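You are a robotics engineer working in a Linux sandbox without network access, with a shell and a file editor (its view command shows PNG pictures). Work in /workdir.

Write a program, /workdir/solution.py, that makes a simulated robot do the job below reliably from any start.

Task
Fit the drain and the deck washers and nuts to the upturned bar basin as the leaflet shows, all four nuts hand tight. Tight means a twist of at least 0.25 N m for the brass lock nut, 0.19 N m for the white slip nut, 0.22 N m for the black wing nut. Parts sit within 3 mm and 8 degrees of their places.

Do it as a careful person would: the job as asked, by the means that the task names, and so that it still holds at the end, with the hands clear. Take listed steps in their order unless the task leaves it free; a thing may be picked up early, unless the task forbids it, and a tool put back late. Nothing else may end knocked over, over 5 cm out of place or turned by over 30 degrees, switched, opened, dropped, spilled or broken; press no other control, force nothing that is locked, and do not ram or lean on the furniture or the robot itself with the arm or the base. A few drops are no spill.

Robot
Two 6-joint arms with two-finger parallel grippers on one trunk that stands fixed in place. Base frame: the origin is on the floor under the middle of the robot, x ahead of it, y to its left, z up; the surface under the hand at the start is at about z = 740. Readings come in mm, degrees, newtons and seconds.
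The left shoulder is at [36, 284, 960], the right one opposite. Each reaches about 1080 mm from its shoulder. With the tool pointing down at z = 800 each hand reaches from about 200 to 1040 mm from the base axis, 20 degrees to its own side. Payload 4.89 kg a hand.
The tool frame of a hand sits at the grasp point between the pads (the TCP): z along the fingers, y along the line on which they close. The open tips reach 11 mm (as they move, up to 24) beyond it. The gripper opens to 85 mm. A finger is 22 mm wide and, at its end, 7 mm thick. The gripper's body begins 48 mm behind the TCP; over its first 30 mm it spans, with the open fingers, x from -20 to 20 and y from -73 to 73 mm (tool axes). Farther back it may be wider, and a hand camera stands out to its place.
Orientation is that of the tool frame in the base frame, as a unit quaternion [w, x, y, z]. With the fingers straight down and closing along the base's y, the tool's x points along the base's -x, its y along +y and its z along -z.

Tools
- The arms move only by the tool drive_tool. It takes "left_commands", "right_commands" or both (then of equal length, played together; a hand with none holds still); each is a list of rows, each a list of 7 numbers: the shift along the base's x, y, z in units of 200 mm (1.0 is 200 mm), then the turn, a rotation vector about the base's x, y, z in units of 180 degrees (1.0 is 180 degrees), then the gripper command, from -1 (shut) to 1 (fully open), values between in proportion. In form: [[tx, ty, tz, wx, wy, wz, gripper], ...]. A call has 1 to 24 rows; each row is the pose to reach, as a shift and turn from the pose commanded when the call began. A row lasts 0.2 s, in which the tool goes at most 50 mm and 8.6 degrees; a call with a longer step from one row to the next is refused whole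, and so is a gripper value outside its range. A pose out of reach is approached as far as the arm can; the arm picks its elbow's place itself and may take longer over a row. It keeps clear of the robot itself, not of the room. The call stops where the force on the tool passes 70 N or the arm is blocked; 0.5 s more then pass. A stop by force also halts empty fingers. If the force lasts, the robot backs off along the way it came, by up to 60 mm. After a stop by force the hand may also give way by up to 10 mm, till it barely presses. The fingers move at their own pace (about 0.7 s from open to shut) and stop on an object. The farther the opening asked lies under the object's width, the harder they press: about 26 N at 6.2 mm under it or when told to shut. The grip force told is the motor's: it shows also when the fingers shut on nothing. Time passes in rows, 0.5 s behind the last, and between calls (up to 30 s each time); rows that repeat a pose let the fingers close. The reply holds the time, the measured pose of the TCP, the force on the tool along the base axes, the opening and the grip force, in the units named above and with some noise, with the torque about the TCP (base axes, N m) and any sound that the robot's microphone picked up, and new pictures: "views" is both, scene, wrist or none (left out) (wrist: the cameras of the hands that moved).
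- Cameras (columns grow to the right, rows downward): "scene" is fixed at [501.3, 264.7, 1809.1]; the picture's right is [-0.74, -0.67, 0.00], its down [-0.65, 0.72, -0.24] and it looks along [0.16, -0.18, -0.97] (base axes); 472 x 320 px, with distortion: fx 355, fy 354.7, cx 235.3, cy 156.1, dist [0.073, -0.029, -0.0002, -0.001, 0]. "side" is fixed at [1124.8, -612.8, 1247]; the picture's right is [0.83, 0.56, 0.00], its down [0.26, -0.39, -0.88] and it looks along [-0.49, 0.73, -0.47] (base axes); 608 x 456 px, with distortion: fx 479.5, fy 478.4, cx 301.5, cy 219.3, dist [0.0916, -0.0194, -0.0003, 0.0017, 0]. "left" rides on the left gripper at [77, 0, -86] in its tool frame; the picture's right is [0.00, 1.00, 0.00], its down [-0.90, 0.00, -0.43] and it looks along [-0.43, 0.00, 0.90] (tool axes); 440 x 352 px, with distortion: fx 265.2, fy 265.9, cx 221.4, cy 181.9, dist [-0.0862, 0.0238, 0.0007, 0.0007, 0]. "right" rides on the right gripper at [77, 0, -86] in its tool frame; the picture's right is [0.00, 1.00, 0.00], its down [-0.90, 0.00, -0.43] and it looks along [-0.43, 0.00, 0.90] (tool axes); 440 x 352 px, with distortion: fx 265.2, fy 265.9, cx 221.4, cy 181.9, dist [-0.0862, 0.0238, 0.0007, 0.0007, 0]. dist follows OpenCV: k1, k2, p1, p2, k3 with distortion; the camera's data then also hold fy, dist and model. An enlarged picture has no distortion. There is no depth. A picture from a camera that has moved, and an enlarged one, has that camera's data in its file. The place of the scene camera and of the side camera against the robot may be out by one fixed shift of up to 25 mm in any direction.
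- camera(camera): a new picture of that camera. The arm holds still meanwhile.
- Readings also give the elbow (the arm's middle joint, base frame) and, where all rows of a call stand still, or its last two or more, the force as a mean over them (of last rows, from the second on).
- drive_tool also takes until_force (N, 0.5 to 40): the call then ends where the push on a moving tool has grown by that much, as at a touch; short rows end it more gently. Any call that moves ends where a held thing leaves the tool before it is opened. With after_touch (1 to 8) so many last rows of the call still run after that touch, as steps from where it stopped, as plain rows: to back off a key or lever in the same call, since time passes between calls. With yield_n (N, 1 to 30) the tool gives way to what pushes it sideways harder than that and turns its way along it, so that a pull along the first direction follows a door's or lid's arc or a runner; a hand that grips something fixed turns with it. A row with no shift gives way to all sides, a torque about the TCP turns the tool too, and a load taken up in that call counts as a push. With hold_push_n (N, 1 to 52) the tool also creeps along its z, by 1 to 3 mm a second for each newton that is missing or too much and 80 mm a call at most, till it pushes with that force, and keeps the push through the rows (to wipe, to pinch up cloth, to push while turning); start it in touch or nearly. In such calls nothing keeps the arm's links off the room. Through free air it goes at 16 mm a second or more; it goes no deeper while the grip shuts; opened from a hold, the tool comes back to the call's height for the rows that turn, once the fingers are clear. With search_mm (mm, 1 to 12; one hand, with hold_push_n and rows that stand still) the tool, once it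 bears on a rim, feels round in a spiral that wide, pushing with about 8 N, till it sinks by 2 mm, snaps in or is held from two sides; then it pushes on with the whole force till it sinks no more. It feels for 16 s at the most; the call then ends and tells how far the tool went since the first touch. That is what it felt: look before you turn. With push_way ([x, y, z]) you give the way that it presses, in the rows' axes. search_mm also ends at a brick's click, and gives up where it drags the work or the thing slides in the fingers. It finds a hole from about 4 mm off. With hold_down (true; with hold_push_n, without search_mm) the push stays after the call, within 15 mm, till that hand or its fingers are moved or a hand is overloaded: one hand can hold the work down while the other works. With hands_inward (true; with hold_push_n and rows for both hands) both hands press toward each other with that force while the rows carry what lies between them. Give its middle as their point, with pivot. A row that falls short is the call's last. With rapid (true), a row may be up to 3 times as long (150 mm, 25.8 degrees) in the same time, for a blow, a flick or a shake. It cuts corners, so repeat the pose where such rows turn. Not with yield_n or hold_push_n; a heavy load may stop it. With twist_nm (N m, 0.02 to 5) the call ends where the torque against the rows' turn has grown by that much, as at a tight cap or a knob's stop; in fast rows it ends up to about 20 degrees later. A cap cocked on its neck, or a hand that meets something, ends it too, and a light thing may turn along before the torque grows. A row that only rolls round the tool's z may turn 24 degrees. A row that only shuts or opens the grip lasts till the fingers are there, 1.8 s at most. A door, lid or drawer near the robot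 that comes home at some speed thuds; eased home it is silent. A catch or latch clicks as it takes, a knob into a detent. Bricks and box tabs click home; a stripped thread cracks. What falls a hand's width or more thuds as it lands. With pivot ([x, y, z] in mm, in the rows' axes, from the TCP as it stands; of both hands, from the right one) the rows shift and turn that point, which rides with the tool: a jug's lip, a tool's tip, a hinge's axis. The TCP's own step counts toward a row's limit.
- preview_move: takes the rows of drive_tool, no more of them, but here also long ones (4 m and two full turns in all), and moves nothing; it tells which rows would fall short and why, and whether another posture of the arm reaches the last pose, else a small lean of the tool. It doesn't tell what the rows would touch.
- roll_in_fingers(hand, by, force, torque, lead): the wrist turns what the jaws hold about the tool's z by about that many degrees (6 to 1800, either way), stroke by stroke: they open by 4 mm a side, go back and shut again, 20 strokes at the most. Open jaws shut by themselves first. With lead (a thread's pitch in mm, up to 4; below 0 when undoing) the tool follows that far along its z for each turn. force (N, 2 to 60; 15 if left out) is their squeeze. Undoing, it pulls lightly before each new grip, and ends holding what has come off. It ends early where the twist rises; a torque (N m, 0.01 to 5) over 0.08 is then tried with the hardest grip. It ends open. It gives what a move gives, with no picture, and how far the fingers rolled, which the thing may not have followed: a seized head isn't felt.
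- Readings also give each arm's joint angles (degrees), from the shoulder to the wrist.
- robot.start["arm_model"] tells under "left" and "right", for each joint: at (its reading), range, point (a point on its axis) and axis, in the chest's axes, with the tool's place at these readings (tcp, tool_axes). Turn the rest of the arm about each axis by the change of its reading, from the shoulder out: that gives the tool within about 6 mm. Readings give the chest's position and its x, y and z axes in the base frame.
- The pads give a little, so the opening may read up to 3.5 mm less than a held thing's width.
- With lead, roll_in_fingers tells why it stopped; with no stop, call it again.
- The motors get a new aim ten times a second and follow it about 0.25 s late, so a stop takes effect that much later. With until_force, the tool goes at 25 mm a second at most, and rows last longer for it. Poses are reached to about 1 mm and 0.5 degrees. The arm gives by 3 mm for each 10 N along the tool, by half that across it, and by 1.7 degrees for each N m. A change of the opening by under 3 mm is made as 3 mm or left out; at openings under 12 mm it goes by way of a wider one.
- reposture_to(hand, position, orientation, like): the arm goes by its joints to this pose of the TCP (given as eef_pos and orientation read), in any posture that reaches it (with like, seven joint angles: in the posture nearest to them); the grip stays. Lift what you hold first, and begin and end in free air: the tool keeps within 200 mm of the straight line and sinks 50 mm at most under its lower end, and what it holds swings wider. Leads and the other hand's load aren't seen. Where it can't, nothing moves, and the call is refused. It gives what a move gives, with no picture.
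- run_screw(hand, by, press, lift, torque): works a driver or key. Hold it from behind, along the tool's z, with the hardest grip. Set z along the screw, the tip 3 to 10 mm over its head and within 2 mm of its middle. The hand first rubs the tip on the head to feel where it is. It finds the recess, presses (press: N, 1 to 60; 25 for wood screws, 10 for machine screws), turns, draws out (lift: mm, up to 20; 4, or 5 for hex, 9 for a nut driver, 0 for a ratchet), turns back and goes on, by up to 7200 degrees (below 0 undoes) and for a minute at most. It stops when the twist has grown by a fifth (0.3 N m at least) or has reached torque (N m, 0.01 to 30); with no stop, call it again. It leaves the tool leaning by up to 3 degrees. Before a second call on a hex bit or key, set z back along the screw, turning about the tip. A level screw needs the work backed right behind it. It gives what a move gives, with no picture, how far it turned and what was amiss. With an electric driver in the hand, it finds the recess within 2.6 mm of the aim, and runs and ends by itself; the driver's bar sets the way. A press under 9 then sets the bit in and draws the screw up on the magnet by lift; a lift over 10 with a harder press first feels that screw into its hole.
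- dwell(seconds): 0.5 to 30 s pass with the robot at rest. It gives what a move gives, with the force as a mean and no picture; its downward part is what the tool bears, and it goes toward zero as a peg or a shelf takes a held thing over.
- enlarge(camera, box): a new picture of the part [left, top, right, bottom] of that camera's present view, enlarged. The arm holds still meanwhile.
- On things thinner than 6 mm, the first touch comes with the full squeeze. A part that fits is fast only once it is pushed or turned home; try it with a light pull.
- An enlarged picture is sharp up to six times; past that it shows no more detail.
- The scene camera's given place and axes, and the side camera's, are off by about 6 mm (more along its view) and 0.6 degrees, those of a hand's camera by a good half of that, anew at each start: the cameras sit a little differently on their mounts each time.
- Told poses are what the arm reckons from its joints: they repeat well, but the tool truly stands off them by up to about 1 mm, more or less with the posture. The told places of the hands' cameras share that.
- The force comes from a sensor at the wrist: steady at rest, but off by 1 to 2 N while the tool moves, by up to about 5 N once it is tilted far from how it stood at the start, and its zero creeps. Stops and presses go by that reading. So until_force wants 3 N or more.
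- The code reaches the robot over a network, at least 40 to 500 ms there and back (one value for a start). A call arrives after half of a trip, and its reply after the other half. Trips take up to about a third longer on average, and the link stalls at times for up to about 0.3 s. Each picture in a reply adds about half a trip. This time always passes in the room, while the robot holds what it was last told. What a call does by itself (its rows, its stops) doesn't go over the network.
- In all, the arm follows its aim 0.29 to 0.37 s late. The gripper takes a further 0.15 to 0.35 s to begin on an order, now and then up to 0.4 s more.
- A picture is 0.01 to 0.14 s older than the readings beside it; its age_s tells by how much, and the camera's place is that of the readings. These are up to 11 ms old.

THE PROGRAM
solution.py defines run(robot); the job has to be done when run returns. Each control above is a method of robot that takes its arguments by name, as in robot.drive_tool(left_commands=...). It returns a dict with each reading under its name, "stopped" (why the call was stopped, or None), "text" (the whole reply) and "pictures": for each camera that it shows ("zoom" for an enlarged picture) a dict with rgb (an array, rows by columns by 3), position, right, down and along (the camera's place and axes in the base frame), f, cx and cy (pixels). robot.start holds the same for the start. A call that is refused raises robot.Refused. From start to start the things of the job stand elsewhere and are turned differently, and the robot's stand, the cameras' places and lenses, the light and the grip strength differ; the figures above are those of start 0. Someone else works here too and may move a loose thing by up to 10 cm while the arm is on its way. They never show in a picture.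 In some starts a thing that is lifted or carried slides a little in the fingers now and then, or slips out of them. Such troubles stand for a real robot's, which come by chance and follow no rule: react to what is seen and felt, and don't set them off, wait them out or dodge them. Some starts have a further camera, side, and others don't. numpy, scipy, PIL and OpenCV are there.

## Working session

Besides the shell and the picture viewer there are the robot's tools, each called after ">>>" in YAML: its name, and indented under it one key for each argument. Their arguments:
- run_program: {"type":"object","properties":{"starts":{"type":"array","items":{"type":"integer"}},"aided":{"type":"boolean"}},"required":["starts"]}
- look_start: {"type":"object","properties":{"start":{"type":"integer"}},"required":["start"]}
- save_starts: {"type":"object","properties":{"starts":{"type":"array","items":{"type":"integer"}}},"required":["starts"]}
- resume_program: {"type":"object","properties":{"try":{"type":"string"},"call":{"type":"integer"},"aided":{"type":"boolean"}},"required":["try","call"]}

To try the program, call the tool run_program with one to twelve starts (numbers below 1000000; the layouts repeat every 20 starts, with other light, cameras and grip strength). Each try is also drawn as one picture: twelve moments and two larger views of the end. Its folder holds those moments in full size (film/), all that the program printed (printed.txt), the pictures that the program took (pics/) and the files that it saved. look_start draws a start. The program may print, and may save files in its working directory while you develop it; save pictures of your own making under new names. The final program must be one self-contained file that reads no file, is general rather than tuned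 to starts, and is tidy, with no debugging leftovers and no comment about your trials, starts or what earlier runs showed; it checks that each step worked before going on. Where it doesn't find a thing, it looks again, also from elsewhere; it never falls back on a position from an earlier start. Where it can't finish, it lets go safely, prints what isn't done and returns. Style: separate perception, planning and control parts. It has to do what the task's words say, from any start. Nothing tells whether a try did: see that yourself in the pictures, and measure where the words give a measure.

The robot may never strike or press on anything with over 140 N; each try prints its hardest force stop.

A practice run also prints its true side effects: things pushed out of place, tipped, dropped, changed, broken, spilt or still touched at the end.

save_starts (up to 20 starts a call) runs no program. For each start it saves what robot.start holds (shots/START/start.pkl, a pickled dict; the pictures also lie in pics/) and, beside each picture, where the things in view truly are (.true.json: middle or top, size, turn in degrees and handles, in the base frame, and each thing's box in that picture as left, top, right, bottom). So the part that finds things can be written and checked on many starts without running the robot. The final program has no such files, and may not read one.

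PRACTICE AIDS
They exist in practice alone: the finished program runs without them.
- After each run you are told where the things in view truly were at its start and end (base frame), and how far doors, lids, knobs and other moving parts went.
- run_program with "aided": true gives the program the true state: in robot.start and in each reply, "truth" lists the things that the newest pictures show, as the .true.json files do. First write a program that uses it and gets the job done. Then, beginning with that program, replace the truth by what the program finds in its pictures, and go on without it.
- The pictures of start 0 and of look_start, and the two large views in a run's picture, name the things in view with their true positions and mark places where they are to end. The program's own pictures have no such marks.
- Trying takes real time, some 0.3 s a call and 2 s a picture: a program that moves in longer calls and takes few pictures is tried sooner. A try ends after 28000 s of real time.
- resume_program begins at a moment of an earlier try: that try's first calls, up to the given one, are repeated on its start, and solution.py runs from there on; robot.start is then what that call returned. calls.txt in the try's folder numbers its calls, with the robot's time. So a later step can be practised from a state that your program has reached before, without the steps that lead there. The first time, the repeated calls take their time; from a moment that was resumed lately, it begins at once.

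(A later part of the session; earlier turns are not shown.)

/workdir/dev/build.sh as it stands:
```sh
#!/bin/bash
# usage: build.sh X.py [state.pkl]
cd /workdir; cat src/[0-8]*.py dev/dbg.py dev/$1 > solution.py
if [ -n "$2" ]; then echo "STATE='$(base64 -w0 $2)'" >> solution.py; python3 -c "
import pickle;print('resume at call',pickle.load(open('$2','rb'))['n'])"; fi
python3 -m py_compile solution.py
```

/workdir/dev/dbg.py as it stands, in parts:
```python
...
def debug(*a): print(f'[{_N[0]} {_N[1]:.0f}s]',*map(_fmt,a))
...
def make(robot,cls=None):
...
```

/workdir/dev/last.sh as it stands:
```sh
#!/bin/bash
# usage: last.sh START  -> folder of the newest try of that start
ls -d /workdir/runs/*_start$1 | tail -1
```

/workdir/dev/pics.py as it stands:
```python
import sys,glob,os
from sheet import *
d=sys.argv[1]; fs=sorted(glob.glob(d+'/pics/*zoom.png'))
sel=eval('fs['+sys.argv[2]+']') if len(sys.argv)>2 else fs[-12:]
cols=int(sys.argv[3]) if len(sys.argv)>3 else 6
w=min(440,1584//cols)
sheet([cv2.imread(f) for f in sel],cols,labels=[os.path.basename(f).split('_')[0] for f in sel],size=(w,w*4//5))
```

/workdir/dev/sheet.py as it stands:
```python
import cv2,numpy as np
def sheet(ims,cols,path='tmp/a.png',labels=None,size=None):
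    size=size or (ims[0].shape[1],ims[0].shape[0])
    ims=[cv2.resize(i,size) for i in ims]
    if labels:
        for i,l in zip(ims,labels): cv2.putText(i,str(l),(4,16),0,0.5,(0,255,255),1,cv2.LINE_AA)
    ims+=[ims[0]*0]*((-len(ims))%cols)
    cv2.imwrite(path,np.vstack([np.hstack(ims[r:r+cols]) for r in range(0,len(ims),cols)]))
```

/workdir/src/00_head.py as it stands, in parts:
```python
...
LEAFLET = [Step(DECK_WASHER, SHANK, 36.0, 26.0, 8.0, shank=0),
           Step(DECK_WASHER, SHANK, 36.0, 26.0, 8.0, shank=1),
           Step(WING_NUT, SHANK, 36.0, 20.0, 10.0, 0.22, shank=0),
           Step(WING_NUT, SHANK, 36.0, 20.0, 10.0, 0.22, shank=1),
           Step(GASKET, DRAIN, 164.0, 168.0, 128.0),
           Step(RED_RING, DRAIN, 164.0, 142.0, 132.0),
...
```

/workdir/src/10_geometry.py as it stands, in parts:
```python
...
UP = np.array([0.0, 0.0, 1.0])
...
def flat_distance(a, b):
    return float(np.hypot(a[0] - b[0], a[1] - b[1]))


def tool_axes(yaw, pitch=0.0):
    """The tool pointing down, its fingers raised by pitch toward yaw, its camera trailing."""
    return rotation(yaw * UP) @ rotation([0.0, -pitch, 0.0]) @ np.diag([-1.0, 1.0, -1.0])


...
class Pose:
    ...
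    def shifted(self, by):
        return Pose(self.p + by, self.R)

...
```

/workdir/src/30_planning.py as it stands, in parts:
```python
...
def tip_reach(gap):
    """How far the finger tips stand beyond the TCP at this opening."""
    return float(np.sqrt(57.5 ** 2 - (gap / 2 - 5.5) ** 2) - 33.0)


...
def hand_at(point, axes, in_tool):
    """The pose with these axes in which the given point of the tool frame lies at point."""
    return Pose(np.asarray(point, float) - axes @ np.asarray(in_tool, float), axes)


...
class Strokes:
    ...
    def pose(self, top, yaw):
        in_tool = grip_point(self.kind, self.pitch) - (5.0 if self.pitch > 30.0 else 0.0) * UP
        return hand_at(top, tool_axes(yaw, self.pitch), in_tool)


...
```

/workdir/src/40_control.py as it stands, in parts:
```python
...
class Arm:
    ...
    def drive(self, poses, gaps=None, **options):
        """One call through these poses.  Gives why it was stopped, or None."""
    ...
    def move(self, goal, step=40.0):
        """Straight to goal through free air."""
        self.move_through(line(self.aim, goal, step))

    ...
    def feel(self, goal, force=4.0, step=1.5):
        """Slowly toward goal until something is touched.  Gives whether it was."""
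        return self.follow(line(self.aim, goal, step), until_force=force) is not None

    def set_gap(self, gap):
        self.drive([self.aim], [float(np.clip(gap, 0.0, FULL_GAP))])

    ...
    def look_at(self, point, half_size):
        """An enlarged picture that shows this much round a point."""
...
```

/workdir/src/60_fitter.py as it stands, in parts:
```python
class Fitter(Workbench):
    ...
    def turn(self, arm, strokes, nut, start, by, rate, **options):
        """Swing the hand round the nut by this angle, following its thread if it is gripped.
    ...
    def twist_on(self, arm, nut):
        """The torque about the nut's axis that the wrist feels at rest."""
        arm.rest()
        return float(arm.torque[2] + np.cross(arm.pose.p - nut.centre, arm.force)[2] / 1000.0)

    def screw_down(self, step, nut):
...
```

```bash
cd /workdir/dev; cat $(./last.sh 4)/printed.txt | grep -v "expect\|closed\|STATE\| down p" | cut -c1-190 | head -90
```

```text
[67 96s] hover black drain gasket left Grasp(yaw=np.float64(0.0), pitch=0.0, opening=15.2, cost=np.float64(-0.3911320675254424)) ([644.31 307.8  755.88], 1.43, 0.88)
[73 104s] held [ 0.45 25.66 19.66] [  1.06  -0.5  -57.29] 0.72 gap 7.60 36.90
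[75 108s] post 0.00 167.00 [816.19  74.92 901.  ] ([816.29  75.36 901.17], 1.00)
[76 108s] held [ 0.41 25.66 19.73] [  1.36  -0.71 -57.28] 0.69 gap 7.60 37.10
[79 113s] lowered to 164.9 p [817.6  50.  928.8] yaw 0.12 F [-1.3  0.6  1.9] T [-0.03 -0.12  0.02] gap 7.60 37.20 
[82 115s]    true ((black dra, (817.00, 74.00, 880.00), -87.00, 18))
[85 122s] hover red friction ring left Grasp(yaw=np.float64(0.0), pitch=0.0, opening=72.0, cost=np.float64(-6.5)) ([739.5  310.4  754.48], 0.27, 0.93)
[91 130s] held [ 0.41  0.41 13.55] [  0.07  -0.21 -57.3 ] 0.91 gap 58.00 35.60
[93 135s] post 0.00 138.00 [816.29  75.36 901.17] ([816.3   75.21 901.36], 1.00)
[94 135s] held [ 0.33  0.39 13.73] [  0.17  -0.25 -57.3 ] 0.92 gap 58.00 36.00
[97 142s] lowered to 151.1 p [816.9  74.5 906.8] yaw 0.00 F [0.2 0.5 1. ] T [-0.08 -0.01  0.03] gap 58.00 35.70 stopped in row 17 (left hand): the force on the tool changed by as much as was
[98 148s] searched 144.9 p [818.2  75.7 900.6] yaw -1.26 F [ 0.2  0.6 -0.4] T [-0.12 -0.01  0.  ] gap 58.00 36.40 stopped in row 2 (left hand): it sank and bears again, or is held from two s
[99 149s] lowered to 144.8 p [818.2  75.9 900.5] yaw -1.26 F [-0.1  0.9  0.4] T [-0.13  0.    0.01] gap 58.00 36.20 stopped in row 4 (left hand): the force on the tool changed by as much as 
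[100 157s] searched 140.7 p [815.6  75.5 896.4] yaw -1.83 F [0.6 0.4 0.1] T [-0.11  0.    0.01] gap 58.00 36.20 stopped in row 2 (left hand): it sank and bears again, or is held from two sid
[101 158s] lowered to 140.7 p [815.6  75.5 896.4] yaw -1.83 F [-0.2  0.6  0.7] T [-0.08 -0.02  0.01] gap 58.00 36.90 stopped in row 3 (left hand): the force on the tool changed by as much as
[104 161s]    true ((black dra, (816.00, 75.00, 877.00), -86.00, 4), (red frict, (816.00, 75.00, 880.00), -92.00, 4))
[107 169s] hover brass lock nut left Grasp(yaw=np.float64(0.0), pitch=0.0, opening=71.0, cost=np.float64(-6.5)) ([754.13 442.88 753.48], 0.24, 0.91)
[113 177s] held [ 0.33  0.44 10.57] [  0.33   0.08 -57.3 ] 0.85 gap 56.30 35.80
[115 182s] post 0.00 134.00 [816.3   75.21 901.36] ([816.08  75.15 901.51], 1.00)
[116 182s] held [ 0.34  0.44 10.49] [  0.05   0.17 -57.3 ] 0.78 gap 56.30 35.80
[119 190s] lowered to 143.4 p [816.5  75.  906.9] yaw 0.00 F [ 0.5 -0.2  0.2] T [0.02 0.1  0.05] gap 56.30 35.50 stopped in row 23 (left hand): the force on the tool changed by as much as wa
[122 193s]    true ((black dra, (817.00, 75.00, 877.00), -86.00, 4), (red frict, (816.00, 75.00, 880.00), -92.00, 4), (brass loc, (817.00, 75.00, 889.00), -143.00, 0))
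[122 193s] left 0.00 110.00 -130.00
[125 196s] nut [816.08  75.15 894.5 ] ([816.3   75.13 896.1 ], 0.13, 0.79)
[125 196s] TRUTH (((817.00, 75.00, 889.00), -143.00, 0))
[128 203s] stroke 0 top 895.4 p [816.8  75.5 905.9] yaw -130.10 F [ 4.7  1.8 -0.1] T [-0.1   0.02  0.09] gap 56.80 36.80 
[129 203s] TRUTH (((817.00, 75.00, 888.00), 97.00, 0))
[133 214s] stroke 1 top 894.1 p [816.7  74.7 904.4] yaw -130.20 F [ 0.9  1.3 -0.5] T [-0.11  0.12  0.08] gap 56.00 32.00 
[134 214s] TRUTH (((817.00, 75.00, 887.00), -143.00, 0))
[138 226s] stroke 2 top 892.8 p [816.3  74.7 903. ] yaw -129.84 F [1.8 0.4 0. ] T [0.   0.2  0.08] gap 56.80 36.40 
[139 226s] TRUTH (((817.00, 75.00, 886.00), -23.00, 0))
[143 240s] stroke 3 top 891.8 p [816.6  75.1 902.2] yaw -70.30 F [ 0.8  1.2 -0.2] T [-0.15  0.08 -0.09] gap 56.80 36.10 stopped in row 16 (left hand): the torque grew by the amount asked; th
[144 240s] TRUTH (((817.00, 75.00, 884.00), 157.00, 0))
[145 241s] twist -0.09 p [816.6  75.1 902.3] yaw -70.21 F [0.6 1.4 0. ] T [-0.16  0.07 -0.09] gap 56.80 36.30 
[146 241s]    true ((black dra, (817.00, 75.00, 874.00), -91.00, 0), (red frict, (817.00, 75.00, 877.00), -136.00, 0), (brass loc, (817.00, 75.00, 884.00), 157.00, 0))
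[148 244s] twist 0.15 p [816.7  75.1 902.2] yaw -75.78 F [-0.5 -0.3  0.3] T [ 0.03 -0.1   0.15] gap 56.80 36.20 
[149 244s]    true ((black dra, (817.00, 75.00, 874.00), -96.00, 0), (red frict, (817.00, 75.00, 877.00), -141.00, 0), (brass loc, (817.00, 75.00, 884.00), 151.00, 0))
[151 246s] twist 0.16 p [816.6  75.1 902.2] yaw -81.65 F [ 1.9 -0.6 -0.2] T [0.05 0.31 0.16] gap 56.80 36.30 
[152 246s]    true ((black dra, (817.00, 75.00, 874.00), -102.00, 0), (red frict, (817.00, 75.00, 877.00), -147.00, 0), (brass loc, (817.00, 75.00, 884.00), 146.00, 0))
[154 249s] twist 0.14 p [816.7  75.1 902.1] yaw -87.73 F [-0.7  1.   0.2] T [-0.11 -0.06  0.14] gap 56.80 36.00 
[155 249s]    true ((black dra, (817.00, 75.00, 874.00), -108.00, 0), (red frict, (817.00, 75.00, 877.00), -153.00, 0), (brass loc, (817.00, 75.00, 884.00), 139.00, 0))
[157 251s] twist 0.19 p [816.6  75.1 902.1] yaw -93.81 F [ 2.6  0.4 -0.1] T [-0.07  0.34  0.19] gap 56.80 36.40 
[158 251s]    true ((black dra, (817.00, 75.00, 874.00), -114.00, 0), (red frict, (817.00, 75.00, 877.00), -159.00, 0), (brass loc, (817.00, 75.00, 884.00), 133.00, 0))
[160 254s] twist 0.19 p [816.6  75.1 902.1] yaw -99.41 F [ 1.9 -0.2  0.5] T [-0.01  0.29  0.19] gap 56.80 36.00 
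[161 254s]    true ((black dra, (817.00, 75.00, 874.00), -120.00, 0), (red frict, (817.00, 75.00, 877.00), -165.00, 0), (brass loc, (817.00, 75.00, 884.00), 128.00, 0))
[163 257s] twist 0.17 p [816.6  75.1 902. ] yaw -105.69 F [ 1.5 -0.5  0.6] T [0.05 0.18 0.17] gap 56.80 36.10 
[164 257s]    true ((black dra, (817.00, 75.00, 874.00), -126.00, 0), (red frict, (817.00, 75.00, 877.00), -171.00, 0), (brass loc, (817.00, 75.00, 884.00), 122.00, 0))
[166 259s] twist 0.18 p [816.6  75.1 902. ] yaw -111.60 F [ 1.8 -0.1  0.7] T [0.01 0.22 0.18] gap 56.80 36.30 
[167 259s]    true ((black dra, (817.00, 75.00, 874.00), -132.00, 0), (red frict, (817.00, 75.00, 877.00), -177.00, 0), (brass loc, (817.00, 75.00, 884.00), 116.00, 0))
[170 263s] free 0.01
[172 264s]    true ((black dra, (817.00, 75.00, 874.00), -138.00, 0), (red frict, (817.00, 75.00, 877.00), 177.00, 0), (brass loc, (817.00, 75.00, 884.00), 110.00, 0))
[175 272s] hover white tailpiece washer left Grasp(yaw=np.float64(0.0), pitch=0.0, opening=44.0, cost=np.float64(-6.5)) ([556.86 351.35 752.71], 0.17, 0.98)
[181 279s] held [ 0.12  0.46 18.  ] [ -0.07  -0.09 -57.3 ] 0.94 gap 31.60 30.30
[183 284s] post 0.00 161.00 [816.08  75.15 901.51] ([816.18  75.25 901.68], 1.00)
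[184 284s] held [-0.03  0.43 18.21] [  0.1   -0.07 -57.3 ] 0.90 gap 31.60 30.90
[187 289s] lowered to 161.6 p [816.5  74.6 931.8] yaw 0.11 F [0.  0.2 0.5] T [-0.01 -0.02  0.06] gap 31.60 31.00 stopped in row 10 (left hand): the force on the tool changed by as much as wa
[190 291s]    true ((black dra, (817.00, 75.00, 874.00), -138.00, 0), (red frict, (817.00, 75.00, 877.00), 177.00, 0), (white tai, (817.00, 74.00, 907.00), -112.00, 0), (brass loc, (817.00, 
[194 301s] hover chrome tailpiece right Grasp(yaw=np.float64(0.0), pitch=-12.0, opening=51.0, cost=np.float64(-6.5)) ([ 847.41 -266.49  839.44], 0.30, 0.98)
[200 309s] held [ 0.66  0.44 -3.33] [ 11.62   0.19 -56.11] 0.97 gap 38.10 36.10
[202 314s] post -120.00 165.00 [816.18  75.25 913.  ] ([816.42  74.22 912.9 ], 0.76)
[203 314s] held [ 0.51  0.38 -3.2 ] [ 11.51   0.13 -56.13] 0.95 gap 38.10 35.90
[206 321s] lowered to 164.6 p [ 815.9   74.5 1001.4] yaw -119.83 F [0.8 0.5 0.7] T [-0.04  0.1   0.03] gap 38.10 36.30 stopped in row 14 (right hand): the force on the tool changed by as muc
[209 324s]    true ((black dra, (817.00, 75.00, 874.00), -138.00, 0), (red frict, (817.00, 75.00, 877.00), 177.00, 0), (white tai, (816.00, 74.00, 907.00), -111.00, 0), (chrome ta, (816.00, 
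[212 332s] hover white slip nut right Grasp(yaw=np.float64(0.0), pitch=-12.0, opening=68.0, cost=np.float64(-6.5)) ([ 774.61 -327.26  756.88], 0.26, 0.91)
[218 340s] held [-0.4   0.34 10.7 ] [ 12.15  -0.24 -56.  ] 0.85 gap 53.20 32.70
[221 348s] post -140.00 193.00 [ 816.42   74.22 1005.  ] ([ 815.9    73.81 1004.84], 0.92)
[222 348s] held [-0.07  0.38 10.25] [ 11.56  -0.14 -56.12] 0.82 gap 53.20 32.80
[227 365s] lowered to 192.5 p [814.2  73.  959.6] yaw -139.91 F [1.2 0.4 0.4] T [-0.07  0.16  0.03] gap 53.20 32.50 
[230 368s]    true ((black dra, (817.00, 75.00, 874.00), -138.00, 0), (red frict, (817.00, 75.00, 877.00), 177.00, 0), (white tai, (817.00, 75.00, 907.00), -110.00, 0), (chrome ta, (817.00, 
[230 368s] left 48.00 70.00 -70.00
[234 379s] nut [815.9   73.81 917.5 ] None
[234 379s] TRUTH (((817.00, 75.00, 912.00), -64.00, 0))
[237 386s] stroke 0 top 917.1 p [813.9  82.4 923.8] yaw -69.85 F [ 1.3  8.2 -1.6] T [-0.23 -0.48 -0.15] gap 54.00 36.00 
[238 386s] TRUTH (((817.00, 75.00, 911.00), -135.00, 0))
[242 398s] stroke 1 top 916.3 p [813.8  82.8 922.3] yaw -70.06 F [-1.4  8.9 -1.3] T [-0.4   0.1  -0.07] gap 54.00 36.00 
[243 398s] TRUTH (((817.00, 75.00, 910.00), 84.00, 0))
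[247 411s] stroke 2 top 915.6 p [814.   82.5 922. ] yaw -69.79 F [ 3.   7.3 -1.7] T [-0.41  0.16 -0.11] gap 53.20 28.70 
[248 411s] TRUTH (((817.00, 75.00, 909.00), -56.00, 0))
[252 423s] stroke 3 top 914.8 p [814.   82.4 921. ] yaw -70.10 F [ 3.6  6.  -1.9] T [-0.4   0.24 -0.01] gap 53.20 32.80 
[253 423s] TRUTH (((817.00, 75.00, 909.00), 164.00, 0))
[257 436s] stroke 4 top 914.0 p [813.7  82.8 920.7] yaw -69.95 F [ 0.   7.8 -1.3] T [-0.32  0.1  -0.08] gap 54.00 35.90 
[258 436s] TRUTH (((817.00, 75.00, 908.00), 24.00, 0))
[262 449s] stroke 5 top 913.2 p [813.6  82.8 919.9] yaw -70.05 F [-0.5  8.7 -1.8] T [-0.41  0.08 -0.06] gap 54.00 35.80 
[263 449s] TRUTH (((817.00, 75.00, 907.00), -116.00, 0))
[267 462s] stroke 6 top 912.4 p [814.3  82.  918.8] yaw -69.97 F [ 3.7  8.1 -1.5] T [-0.33  0.03 -0.07] gap 53.50 35.50 
[268 462s] TRUTH (((817.00, 75.00, 906.00), 104.00, 0))
[272 475s] stroke 7 top 911.7 p [814.1  82.2 917.6] yaw -70.01 F [ 3.3  8.5 -1.6] T [-0.38  0.01 -0.07] gap 52.90 28.90 
[273 475s] TRUTH (((817.00, 75.00, 905.00), -37.00, 0))
[277 488s] stroke 8 top 910.9 p [814.   82.  916.5] yaw -69.92 F [ 3.4  8.8 -1.9] T [-0.46  0.04 -0.1 ] gap 53.50 35.90 
[278 488s] TRUTH (((817.00, 75.00, 904.00), -177.00, 0))
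```

```bash
cd /workdir && cat > dev/e9.py <<'E'
def tr(b,arm,post,size=45):
    arm.look_at(post.centre,size)
    return [(x['centre'][2],x['yaw'],x['tilt']) for x in arm.robot.last['truth'] if flat_distance(x['centre'],post.centre)<20]
def run(robot):
    b=make(robot); nut=b.scene.fitted[-1]; step=LEAFLET[6]
    arm,strokes,yaw=b.screw_down(step,nut)
    for i in range(40):
        t=b.twist_on(arm,nut); debug('twist %.2f yaw %.0f'%(t,yaw),arm.force[2],arm.gap,tr(b,arm,nut))
        if t>1.2: break
        if yaw<strokes.last:
            arm.set_gap(strokes.opening); yaw,_=b.turn(arm,strokes,nut,yaw,strokes.first-yaw,22); arm.set_gap(49)
        yaw,_=b.turn(arm,strokes,nut,yaw,-40 if t<0.3 else -6,5)
    arm.set_gap(strokes.opening); debug('free',b.twist_on(arm,nut))
    arm.move(arm.aim.shifted(60*UP)); arm.move(hand_at(nut.centre,tool_axes(0,45),[0,0,60])); debug(tr(b,arm,nut,35))
E
dev/build.sh e9.py runs/019_start4/state_on6.pkl
```

```text
resume at call 122
```

>>> resume_program:
  try: "019_start4"
  call: 122
  aided: true

```text
start 4: the program ran to its end; ended at 423 s after 165 calls; force stops 0; side effects: none; picture: runs/020_start4/film.png
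truly, at the start (base frame, mm): upturned bar basin middle [775.0, 69.0, 822.0], turned -81.0 degrees; black drain gasket middle [645.0, 307.0, 754.0], turned -88.0 degrees; red friction ring middle [740.0, 310.0, 753.0], turned -90.0 degrees; white tailpiece washer middle [557.0, 351.0, 746.0], turned -112.0 degrees; chrome tailpiece middle [848.0, -267.0, 790.0], turned 3.0 degrees; steel deck washer middle [658.0, -180.0, 753.0], turned -90.0 degrees; steel deck washer middle [726.0, -180.0, 753.0], turned -90.0 degrees; brass lock nut middle [754.0, 443.0, 746.0], turned -142.0 degrees; white slip nut middle [775.0, -327.0, 748.0], turned 75.0 degrees; black wing nut middle [853.0, 442.0, 758.0], turned 31.0 degrees; black wing nut middle [864.0, -195.0, 758.0], turned -104.0 degrees
truly, at the end (base frame, mm): upturned bar basin middle [775.0, 69.0, 822.0], turned -81.0 degrees; black drain gasket middle [817.0, 75.0, 870.0], turned -92.0 degrees; red friction ring middle [816.0, 75.0, 873.0], turned -146.0 degrees; white tailpiece washer middle [557.0, 351.0, 746.0], turned -112.0 degrees; chrome tailpiece middle [848.0, -267.0, 790.0], turned 3.0 degrees; steel deck washer middle [658.0, -180.0, 753.0], turned -90.0 degrees; steel deck washer middle [726.0, -180.0, 753.0], turned -90.0 degrees; brass lock nut middle [816.0, 75.0, 880.0], turned -156.0 degrees; white slip nut middle [775.0, -327.0, 748.0], turned 75.0 degrees; black wing nut middle [853.0, 442.0, 758.0], turned 31.0 degrees; black wing nut middle [864.0, -195.0, 758.0], turned -104.0 degrees; leaflet middle [1102.0, 14.0, 873.0], turned -90.0 degrees
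(873.00, -143.00, 0), (880.00, -152.00, 0))
[212 339s] twist 0.65 yaw -126 1.20 56.80 ((870.00, -91.00, 0), (873.00, -143.00, 0), (880.00, -153.00, 0))
[215 341s] twist 0.41 yaw -132 -0.30 56.80 ((870.00, -91.00, 0), (873.00, -143.00, 0), (880.00, -153.00, 0))
[221 350s] twist 0.51 yaw 104 -1.10 56.00 ((870.00, -91.00, 0), (873.00, -143.00, 0), (880.00, -153.00, 0))
[224 353s] twist 0.56 yaw 98 -0.50 56.80 ((870.00, -91.00, 0), (873.00, -144.00, 0), (880.00, -153.00, 0))
[227 356s] twist 0.47 yaw 92 1.60 56.80 ((870.00, -92.00, 0), (873.00, -144.00, 0), (880.00, -153.00, 0))
[230 358s] twist 0.20 yaw 86 -0.30 56.30 ((870.00, -92.00, 0), (873.00, -144.00, 0), (880.00, -153.00, 0))
[233 362s] twist 0.28 yaw 46 -0.30 56.80 ((870.00, -92.00, 0), (873.00, -144.00, 0), (880.00, -154.00, 0))
[236 366s] twist 0.52 yaw 6 -0.40 56.80 ((870.00, -92.00, 0), (873.00, -144.00, 0), (880.00, -154.00, 0))
[239 368s] twist 0.48 yaw 0 0.60 56.80 ((870.00, -92.00, 0), (873.00, -144.00, 0), (880.00, -154.00, 0))
[242 371s] twist 0.11 yaw -6 0.30 56.30 ((870.00, -92.00, 0), (873.00, -144.00, 0), (880.00, -154.00, 0))
[245 374s] twist 0.26 yaw -46 0.00 56.80 ((870.00, -92.00, 0), (873.00, -144.00, 0), (880.00, -154.00, 0))
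[248 378s] twist 0.50 yaw -86 -0.60 56.80 ((870.00, -92.00, 0), (873.00, -145.00, 0), (880.00, -155.00, 0))
[251 381s] twist 0.32 yaw -92 -0.30 56.80 ((870.00, -92.00, 0), (873.00, -145.00, 0), (880.00, -155.00, 0))
[254 383s] twist 0.31 yaw -98 -0.20 56.00 ((870.00, -92.00, 0), (873.00, -145.00, 0), (880.00, -155.00, 0))
[257 386s] twist 0.72 yaw -104 0.10 56.30 ((870.00, -92.00, 0), (873.00, -145.00, 0), (880.00, -155.00, 0))
[260 389s] twist 0.44 yaw -110 1.30 56.80 ((870.00, -92.00, 0), (873.00, -145.00, 0), (880.00, -155.00, 0))
[263 391s] twist 0.23 yaw -116 0.90 56.80 ((870.00, -92.00, 0), (873.00, -145.00, 0), (880.00, -155.00, 0))
[266 395s] twist 0.29 yaw -156 -0.30 56.80 ((870.00, -92.00, 0), (873.00, -145.00, 0), (880.00, -155.00, 0))
[272 405s] twist 0.50 yaw 70 0.40 56.80 ((870.00, -92.00, 0), (873.00, -145.00, 0), (880.00, -156.00, 0))
[275 408s] twist 0.25 yaw 64 1.00 56.80 ((870.00, -92.00, 0), (873.00, -145.00, 0), (880.00, -156.00, 0))
[278 412s] twist 0.45 yaw 24 0.40 56.80 ((870.00, -92.00, 0), (873.00, -146.00, 0), (880.00, -156.00, 0))
[281 414s] twist 0.12 yaw 18 0.20 56.80 ((870.00, -92.00, 0), (873.00, -146.00, 0), (880.00, -156.00, 0))
[284 419s] free -0.01
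[287 423s] ((870.00, -92.00, 0), (873.00, -146.00, 0), (880.00, -156.00, 0))
```

```bash
cd /workdir/dev; cat $(./last.sh 4)/printed.txt | cut -c1-190 | head -22; python3 pics.py $(./last.sh 4) -2: 2
```

```text
[123 194s] left 0.00 110.00 -130.00
[126 197s] nut [816.08  75.15 894.5 ] ([816.27  75.22 896.  ], 0.15, 0.80)
[126 197s] TRUTH (((817.00, 75.00, 889.00), -143.00, 0))
[129 204s] stroke 0 top 895.3 p [817.   75.  905.3] yaw -130.10 F [ 4.7 -0.8 -0.4] T [-0.09  0.06  0.07] gap 56.80 35.90 
[133 217s] stroke 1 top 894.0 p [816.4  74.8 904.5] yaw -129.95 F [0.6 0.5 0.4] T [-0.05  0.03  0.1 ] gap 56.00 32.20 
[137 228s] stroke 2 top 892.7 p [816.8  75.1 903.3] yaw -129.84 F [ 4.2 -0.8 -0.1] T [-0.07  0.08  0.13] gap 56.80 36.00 
[141 241s] stroke 3 top 891.3 p [816.3  74.8 901.8] yaw -129.69 F [0.6 0.8 0.2] T [-0.08  0.04  0.11] gap 56.80 36.20 
[145 253s] stroke 4 top 890.0 p [816.7  74.9 900.4] yaw -129.84 F [0.  0.7 0.1] T [-0.09 -0.06  0.09] gap 56.00 32.70 
[149 266s] stroke 5 top 888.7 p [816.7  74.9 899.2] yaw -129.95 F [-1.4  1.1  1.4] T [-0.03  0.13  0.05] gap 56.80 36.00 
[153 276s] stroke 6 top 888.0 p [816.   75.1 898.6] yaw -9.76 F [-1.7 -0.3  0.5] T [ 0.58  0.03 -0.03] gap 56.00 33.90 stopped in row 12 (left hand): the torque grew by the amount asked; the
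[155 277s] twist -0.04 yaw -10 0.30 56.00 ((870.00, -90.00, 0), (873.00, -139.00, 0), (880.00, -134.00, 0))
[158 281s] twist 0.65 yaw -50 1.90 56.00 ((870.00, -90.00, 0), (873.00, -140.00, 0), (880.00, -149.00, 0))
[161 283s] twist 0.52 yaw -56 0.20 56.80 ((870.00, -90.00, 0), (873.00, -140.00, 0), (880.00, -149.00, 0))
[164 286s] twist 0.27 yaw -62 1.30 56.80 ((870.00, -90.00, 0), (873.00, -140.00, 0), (880.00, -150.00, 0))
[167 290s] twist 0.58 yaw -102 0.50 56.80 ((870.00, -90.00, 0), (873.00, -141.00, 0), (880.00, -150.00, 0))
[170 292s] twist 0.46 yaw -108 -0.70 56.80 ((870.00, -90.00, 0), (873.00, -141.00, 0), (880.00, -150.00, 0))
[173 295s] twist 0.06 yaw -114 -0.10 56.30 ((870.00, -90.00, 0), (873.00, -141.00, 0), (880.00, -150.00, 0))
[176 298s] twist 0.41 yaw -154 1.50 56.80 ((870.00, -90.00, 0), (873.00, -141.00, 0), (880.00, -151.00, 0))
[182 307s] twist 0.80 yaw 104 0.40 56.30 ((870.00, -91.00, 0), (873.00, -142.00, 0), (880.00, -151.00, 0))
[185 310s] twist 0.52 yaw 98 0.00 56.80 ((870.00, -91.00, 0), (873.00, -142.00, 0), (880.00, -151.00, 0))
[188 312s] twist 0.38 yaw 92 0.00 56.80 ((870.00, -91.00, 0), (873.00, -142.00, 0), (880.00, -151.00, 0))
[191 315s] twist 0.02 yaw 86 -0.20 56.00 ((870.00, -91.00, 0), (873.00, -142.00, 0), (880.00, -151.00, 0))
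```

View /workdir/tmp/a.png

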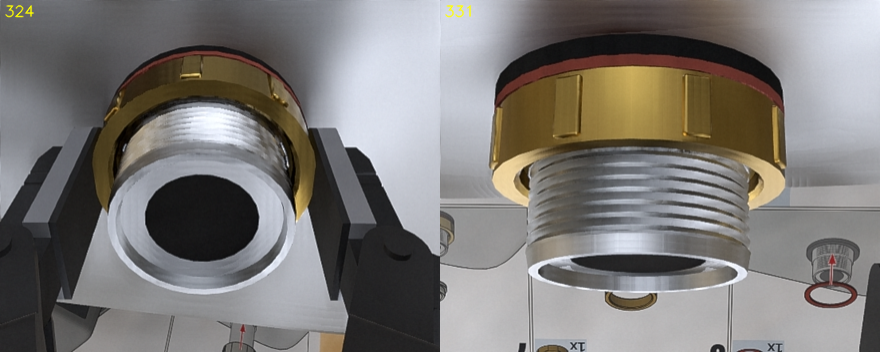

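```bash
cd /workdir && cat > dev/e9.py <<'E'
def tr(b,arm,post,size=45):
    arm.look_at(post.centre,size)
    return [(x['centre'],x['yaw'],x['tilt']) for x in arm.robot.last['truth'] if flat_distance(x['centre'],post.centre)<20]
def run(robot):
    b=make(robot); arm=b.arms[0]; post=b.scene.drain; gap=49.5
    def at(z,yaw): return hand_at(np.r_[post.centre[:2],z],tool_axes(yaw),[0,0,tip_reach(gap)])
    tip=lambda: arm.pose.p[2]-tip_reach(arm.gap)
    arm.move(at(930,0)); arm.set_gap(gap); debug(tr(b,arm,post))
    for yaw in (0,90,0,90):
        arm.move(at(910,yaw)); arm.move(at(898,yaw))
        hit=arm.feel(at(869,yaw),4,1.5); debug('touch',yaw,hit,tip(),arm.force,arm.gap,tr(b,arm,post))
        for f in (10,20):
            arm.drive([arm.aim]*8,hold_push_n=f); debug('  push',f,tip(),arm.force,arm.reply['stopped'],tr(b,arm,post))
        arm.move(at(910,yaw),10); debug('  after',tr(b,arm,post))
E
dev/build.sh e9.py runs/019_start4/state_on4.pkl
```

```text
resume at call 82
```

>>> resume_program:
  try: "019_start4"
  call: 82
  aided: true

```text
start 4: the program crashed; ended at 131 s after 13 calls; force stops 0; side effects: none; picture: runs/021_start4/film.png
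truly, at the start (base frame, mm): upturned bar basin middle [775.0, 69.0, 822.0], turned -81.0 degrees; black drain gasket middle [645.0, 307.0, 754.0], turned -88.0 degrees; red friction ring middle [740.0, 310.0, 753.0], turned -90.0 degrees; white tailpiece washer middle [557.0, 351.0, 746.0], turned -112.0 degrees; chrome tailpiece middle [848.0, -267.0, 790.0], turned 3.0 degrees; steel deck washer middle [658.0, -180.0, 753.0], turned -90.0 degrees; steel deck washer middle [726.0, -180.0, 753.0], turned -90.0 degrees; brass lock nut middle [754.0, 443.0, 746.0], turned -142.0 degrees; white slip nut middle [775.0, -327.0, 748.0], turned 75.0 degrees; black wing nut middle [853.0, 442.0, 758.0], turned 31.0 degrees; black wing nut middle [864.0, -195.0, 758.0], turned -104.0 degrees
truly, at the end (base frame, mm): upturned bar basin middle [775.0, 69.0, 822.0], turned -81.0 degrees; black drain gasket middle [817.0, 74.0, 870.0], turned -87.0 degrees; red friction ring middle [740.0, 310.0, 753.0], turned -90.0 degrees; white tailpiece washer middle [557.0, 351.0, 746.0], turned -112.0 degrees; chrome tailpiece middle [848.0, -267.0, 790.0], turned 3.0 degrees; steel deck washer middle [658.0, -180.0, 753.0], turned -90.0 degrees; steel deck washer middle [726.0, -180.0, 753.0], turned -90.0 degrees; brass lock nut middle [754.0, 443.0, 746.0], turned -142.0 degrees; white slip nut middle [775.0, -327.0, 748.0], turned 75.0 degrees; black wing nut middle [853.0, 442.0, 758.0], turned 31.0 degrees; black wing nut middle [864.0, -195.0, 758.0], turned -104.0 degrees; leaflet middle [1102.0, 14.0, 873.0], turned -90.0 degrees
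[86 119s] (((817.00, 74.00, 880.00), -87.00, 18))
[90 124s] touch 0 True 889.44 [-0.5  0.3  0.3] 49.60 (((817.00, 74.00, 880.00), -87.00, 16))
[92 127s]   push 10 880.03 [-1.1  2.5  5.8] None (((817.00, 74.00, 878.00), -87.00, 1))
[94 129s]   push 20 871.33 [-3.2  1.8 19.5] None (((817.00, 74.00, 870.00), -87.00, 0))
Traceback (most recent call last):
  File "solution.py", line 1318, in run
    arm.move(at(910,yaw),10); debug('  after',tr(b,arm,post))
    ~~~~~~~~^^^^^^^^^^^^^^^^
  File "solution.py", line 894, in move
    self.move_through(line(self.aim, goal, step))
    ~~~~~~~~~~~~~~~~~^^^^^^^^^^^^^^^^^^^^^^^^^^^^
  File "solution.py", line 899, in move_through
    raise Trouble(f"the {self.side} arm was stopped: {stopped}")
<run_path>.Trouble: the left arm was stopped: stopped in row 4 (left hand): the held thing left the tool; the commanded pose is now the measured one
```

```bash
cd /workdir && ls -la . src dev && wc -l src/*.py && cat src/00_head.py src/10_geometry.py
```

```text
.:
total 116
drwxr-xr-x 10 agent agent  4096 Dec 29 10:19 .
drwxr-xr-x 22 root  root   4096 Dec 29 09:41 ..
drwxr-xr-x  2 agent agent  4096 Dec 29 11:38 __pycache__
drwxr-xr-x  2 agent agent  4096 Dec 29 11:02 dev
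drwxr-xr-x  2 agent agent  4096 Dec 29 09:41 pics
drwxr-xr-x 46 agent agent  4096 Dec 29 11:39 runs
drwxr-xr-x 22 agent agent  4096 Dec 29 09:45 shots
-rw-r--r--  1 agent agent 76334 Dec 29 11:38 solution.py
drwxr-xr-x  2 agent agent  4096 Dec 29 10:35 src
drwxr-xr-x  3 agent agent  4096 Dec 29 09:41 start0
drwxr-xr-x  2 agent agent  4096 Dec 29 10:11 tmp

dev:
total 112
drwxr-xr-x  2 agent agent 4096 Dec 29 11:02 .
drwxr-xr-x 10 agent agent 4096 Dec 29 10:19 ..
-rw-r--r--  1 agent agent 2285 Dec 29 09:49 base.py
-rwxr-xr-x  1 agent agent  303 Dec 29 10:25 build.sh
-rw-r--r--  1 agent agent 2681 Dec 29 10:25 dbg.py
-rw-r--r--  1 agent agent 1396 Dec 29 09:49 e1.py
-rw-r--r--  1 agent agent  909 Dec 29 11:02 e10.py
-rw-r--r--  1 agent agent 1685 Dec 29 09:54 e2.py
-rw-r--r--  1 agent agent 1019 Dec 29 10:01 e3.py
-rw-r--r--  1 agent agent 1786 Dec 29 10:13 e4.py
-rw-r--r--  1 agent agent  243 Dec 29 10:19 e5.py
-rw-r--r--  1 agent agent 1262 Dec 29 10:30 e6.py
-rw-r--r--  1 agent agent 1304 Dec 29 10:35 e7.py
-rw-r--r--  1 agent agent 1749 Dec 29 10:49 e8.py
-rw-r--r--  1 agent agent  871 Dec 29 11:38 e9.py
-rw-r--r--  1 agent agent 1085 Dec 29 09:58 fit0.py
-rw-r--r--  1 agent agent 3151 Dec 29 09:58 fit1.py
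-rw-r--r--  1 agent agent 3238 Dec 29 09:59 fit2.py
-rw-r--r--  1 agent agent 2607 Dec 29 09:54 kin0.py
-rwxr-xr-x  1 agent agent  118 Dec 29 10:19 last.sh
-rw-r--r--  1 agent agent  555 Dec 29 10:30 lib.py
-rw-r--r--  1 agent agent  701 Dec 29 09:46 list.py
-rw-r--r--  1 agent agent  653 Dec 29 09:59 m1.py
-rw-r--r--  1 agent agent  344 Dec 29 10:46 pics.py
lrwxrwxrwx  1 agent agent    7 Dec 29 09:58 runs -> ../runs
-rw-r--r--  1 agent agent  419 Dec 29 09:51 sheet.py
lrwxrwxrwx  1 agent agent    8 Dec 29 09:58 shots -> ../shots
-rw-r--r--  1 agent agent  691 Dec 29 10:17 t_kin.py
-rw-r--r--  1 agent agent  840 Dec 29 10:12 t_rows.py
-rw-r--r--  1 agent agent 1739 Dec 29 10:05 t_survey.py
lrwxrwxrwx  1 agent agent    6 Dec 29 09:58 tmp -> ../tmp

src:
total 84
drwxr-xr-x  2 agent agent  4096 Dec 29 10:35 .
drwxr-xr-x 10 agent agent  4096 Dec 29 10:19 ..
-rw-r--r--  1 agent agent  3886 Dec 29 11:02 00_head.py
-rw-r--r--  1 agent agent  2284 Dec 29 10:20 10_geometry.py
-rw-r--r--  1 agent agent 15588 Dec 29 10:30 20_perception.py
-rw-r--r--  1 agent agent 17178 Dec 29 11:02 30_planning.py
-rw-r--r--  1 agent agent  4847 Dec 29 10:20 40_control.py
-rw-r--r--  1 agent agent  8739 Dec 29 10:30 50_job.py
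-rw-r--r--  1 agent agent  8503 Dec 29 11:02 60_fitter.py
   84 src/00_head.py
   83 src/10_geometry.py
  308 src/20_perception.py
  364 src/30_planning.py
  104 src/40_control.py
  155 src/50_job.py
  162 src/60_fitter.py
 1260 total
"""Fit the deck washers, the wing nuts and the drain to an upturned bar basin, as its leaflet shows.

The file has five parts: the catalogue of things, geometry, perception, planning and control,
and at the end the job that ties them together.  Lengths are in mm and angles in degrees.
"""
import re
from dataclasses import dataclass, field
from functools import lru_cache
from itertools import combinations, product

import cv2
import numpy as np
from scipy.optimize import least_squares
from scipy.spatial.transform import Rotation

# ======================================================================================
# Catalogue
# ======================================================================================

TABLE_Z = 740.0
RAIL_HEIGHT, RAIL_HALF_WIDTH = 12.0, 14.0

# The basin, about its drain: u runs toward the tap shanks, v across; heights are over the table.
DECK_U, DECK_V, DECK_HEIGHT = (-123.0, 207.0), 160.0, 8.0
BOWL_U, BOWL_V, BOWL_HEIGHT = 102.0, 143.0, 128.0
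SHANK_U, SHANK_V = 166.8, 75.0
THREAD_PITCH = 2.0
DRAIN_RIM = 3.0         # the rim stands this far over the bore


@dataclass(frozen=True, eq=False)
class Kind:
    """A round thing.  Its place is the middle of its top face."""
    name: str
    edges: tuple            # radii of the edges of the top face
    face: float             # a radius at which the face shows its colour
    tint: str
    height: float
    radius: float           # where it is widest
    width: float = 0.0      # where it is gripped
    depth: float = 0.0      # how far the finger tips go below the top face
    offset: float = 0.0     # how far from its middle it is gripped: a soft ring is taken by its wall
    on_rail: bool = False

    @property
    def lying_height(self):
        """How high over the table its top is before it is taken."""
        return self.height + (RAIL_HEIGHT if self.on_rail else 0.0)


DECK_WASHER = Kind("steel deck washer", (21.0, 11.1), 16.0, "steel", 2.0, 21.0, 42.0, 6.0, on_rail=True)
WING_NUT = Kind("black wing nut", (15.0, 10.9), 13.0, "black", 36.0, 22.0, 30.0, 16.0)
GASKET = Kind("black drain gasket", (29.0, 23.45), 26.2, "black", 4.0, 29.0, 8.2, 4.0, 24.9, on_rail=True)
RED_RING = Kind("red friction ring", (29.0, 23.5), 26.2, "red", 2.0, 29.0, 58.0, 6.0, on_rail=True)
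LOCK_NUT = Kind("brass lock nut", (28.5, 24.4), 26.4, "brass", 13.0, 29.5, 57.0, 9.5)
TAIL_WASHER = Kind("white tailpiece washer", (15.0, 12.9), 14.0, "white", 12.0, 18.0, 30.0, 6.0)
TAILPIECE = Kind("chrome tailpiece", (18.4, 16.4), 17.4, "chrome", 100.0, 19.0, 37.0, 28.0)
SLIP_NUT = Kind("white slip nut", (27.0, 19.4), 23.2, "white", 17.0, 28.0, 54.0, 12.0)
DRAIN = Kind("drain", (12.9,), 16.0, "steel bore", 161.0, 22.5)
SHANK = Kind("tap shank", (6.45,), 8.2, "brass bore", 36.0, 10.5)


@dataclass(frozen=True, eq=False)
class Step:
    """One line of the leaflet.  Heights are those of the part's foot over the table."""
    kind: Kind
    post: Kind              # what the part goes on to
    entry: float            # where it meets that
    carry: float            # how far down the fingers have to take it at least
    seat: float             # where it ends
    twist: float = 0.0      # N m at which a nut is tight
    shank: int = 0          # on which of the two


LEAFLET = [Step(DECK_WASHER, SHANK, 36.0, 26.0, 8.0, shank=0),
           Step(DECK_WASHER, SHANK, 36.0, 26.0, 8.0, shank=1),
           Step(WING_NUT, SHANK, 36.0, 20.0, 10.0, 0.22, shank=0),
           Step(WING_NUT, SHANK, 36.0, 20.0, 10.0, 0.22, shank=1),
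           Step(GASKET, DRAIN, 164.0, 168.0, 128.0),
           Step(RED_RING, DRAIN, 164.0, 142.0, 132.0),
           Step(LOCK_NUT, DRAIN, 164.0, 147.5, 134.0, 0.25),
           Step(TAIL_WASHER, DRAIN, 164.0, 163.0, 161.0),
           Step(TAILPIECE, TAIL_WASHER, 173.0, 167.0, 165.0),
           Step(SLIP_NUT, TAILPIECE, 265.0, 210.0, 153.0, 0.19)]

# ======================================================================================
# Geometry
# ======================================================================================

UP = np.array([0.0, 0.0, 1.0])


def unit(vector):
    vector = np.asarray(vector, float)
    return vector / np.linalg.norm(vector, axis=-1, keepdims=True)


def rotation(rotvec):
    return cv2.Rodrigues(np.radians(np.asarray(rotvec, float)))[0]


def rotvec_of(matrix):
    return Rotation.from_matrix(matrix).as_rotvec(degrees=True)


def angle_between(a, b):
    return float(np.degrees(np.arctan2(np.linalg.norm(np.cross(a, b)), np.dot(a, b))))


def swing(a, b):
    """The smallest rotation that takes direction a to direction b."""
    normal = np.cross(a, b)
    if np.linalg.norm(normal) < 1e-9:
        return np.eye(3)
    return rotation(unit(normal) * angle_between(a, b))


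def heading(vector):
    return float(np.degrees(np.arctan2(vector[1], vector[0])))


def direction(yaw):
    return np.array([np.cos(np.radians(yaw)), np.sin(np.radians(yaw)), 0.0])


def wrap(angle, period=360.0):
    return (angle + period / 2) % period - period / 2


def flat_distance(a, b):
    return float(np.hypot(a[0] - b[0], a[1] - b[1]))


def tool_axes(yaw, pitch=0.0):
    """The tool pointing down, its fingers raised by pitch toward yaw, its camera trailing."""
    return rotation(yaw * UP) @ rotation([0.0, -pitch, 0.0]) @ np.diag([-1.0, 1.0, -1.0])


@dataclass(frozen=True, eq=False)
class Pose:
    """A frame: its origin and its axes (as columns) in the base frame."""
    p: np.ndarray
    R: np.ndarray

    def to_base(self, points):
        return np.asarray(points, float) @ self.R.T + self.p

    def to_local(self, points):
        return (np.asarray(points, float) - self.p) @ self.R

    def then(self, other):
        """The other pose, given in this frame, in the base frame."""
        return Pose(self.to_base(other.p), self.R @ other.R)

    def inverse(self):
        return Pose(-self.p @ self.R, self.R.T)

    def shifted(self, by):
        return Pose(self.p + by, self.R)

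    def turned(self, matrix, about):
        return Pose(about + matrix @ (self.p - about), matrix @ self.R)

    @property
    def yaw(self):
        return heading(self.R[:, 1]) - 90.0
```

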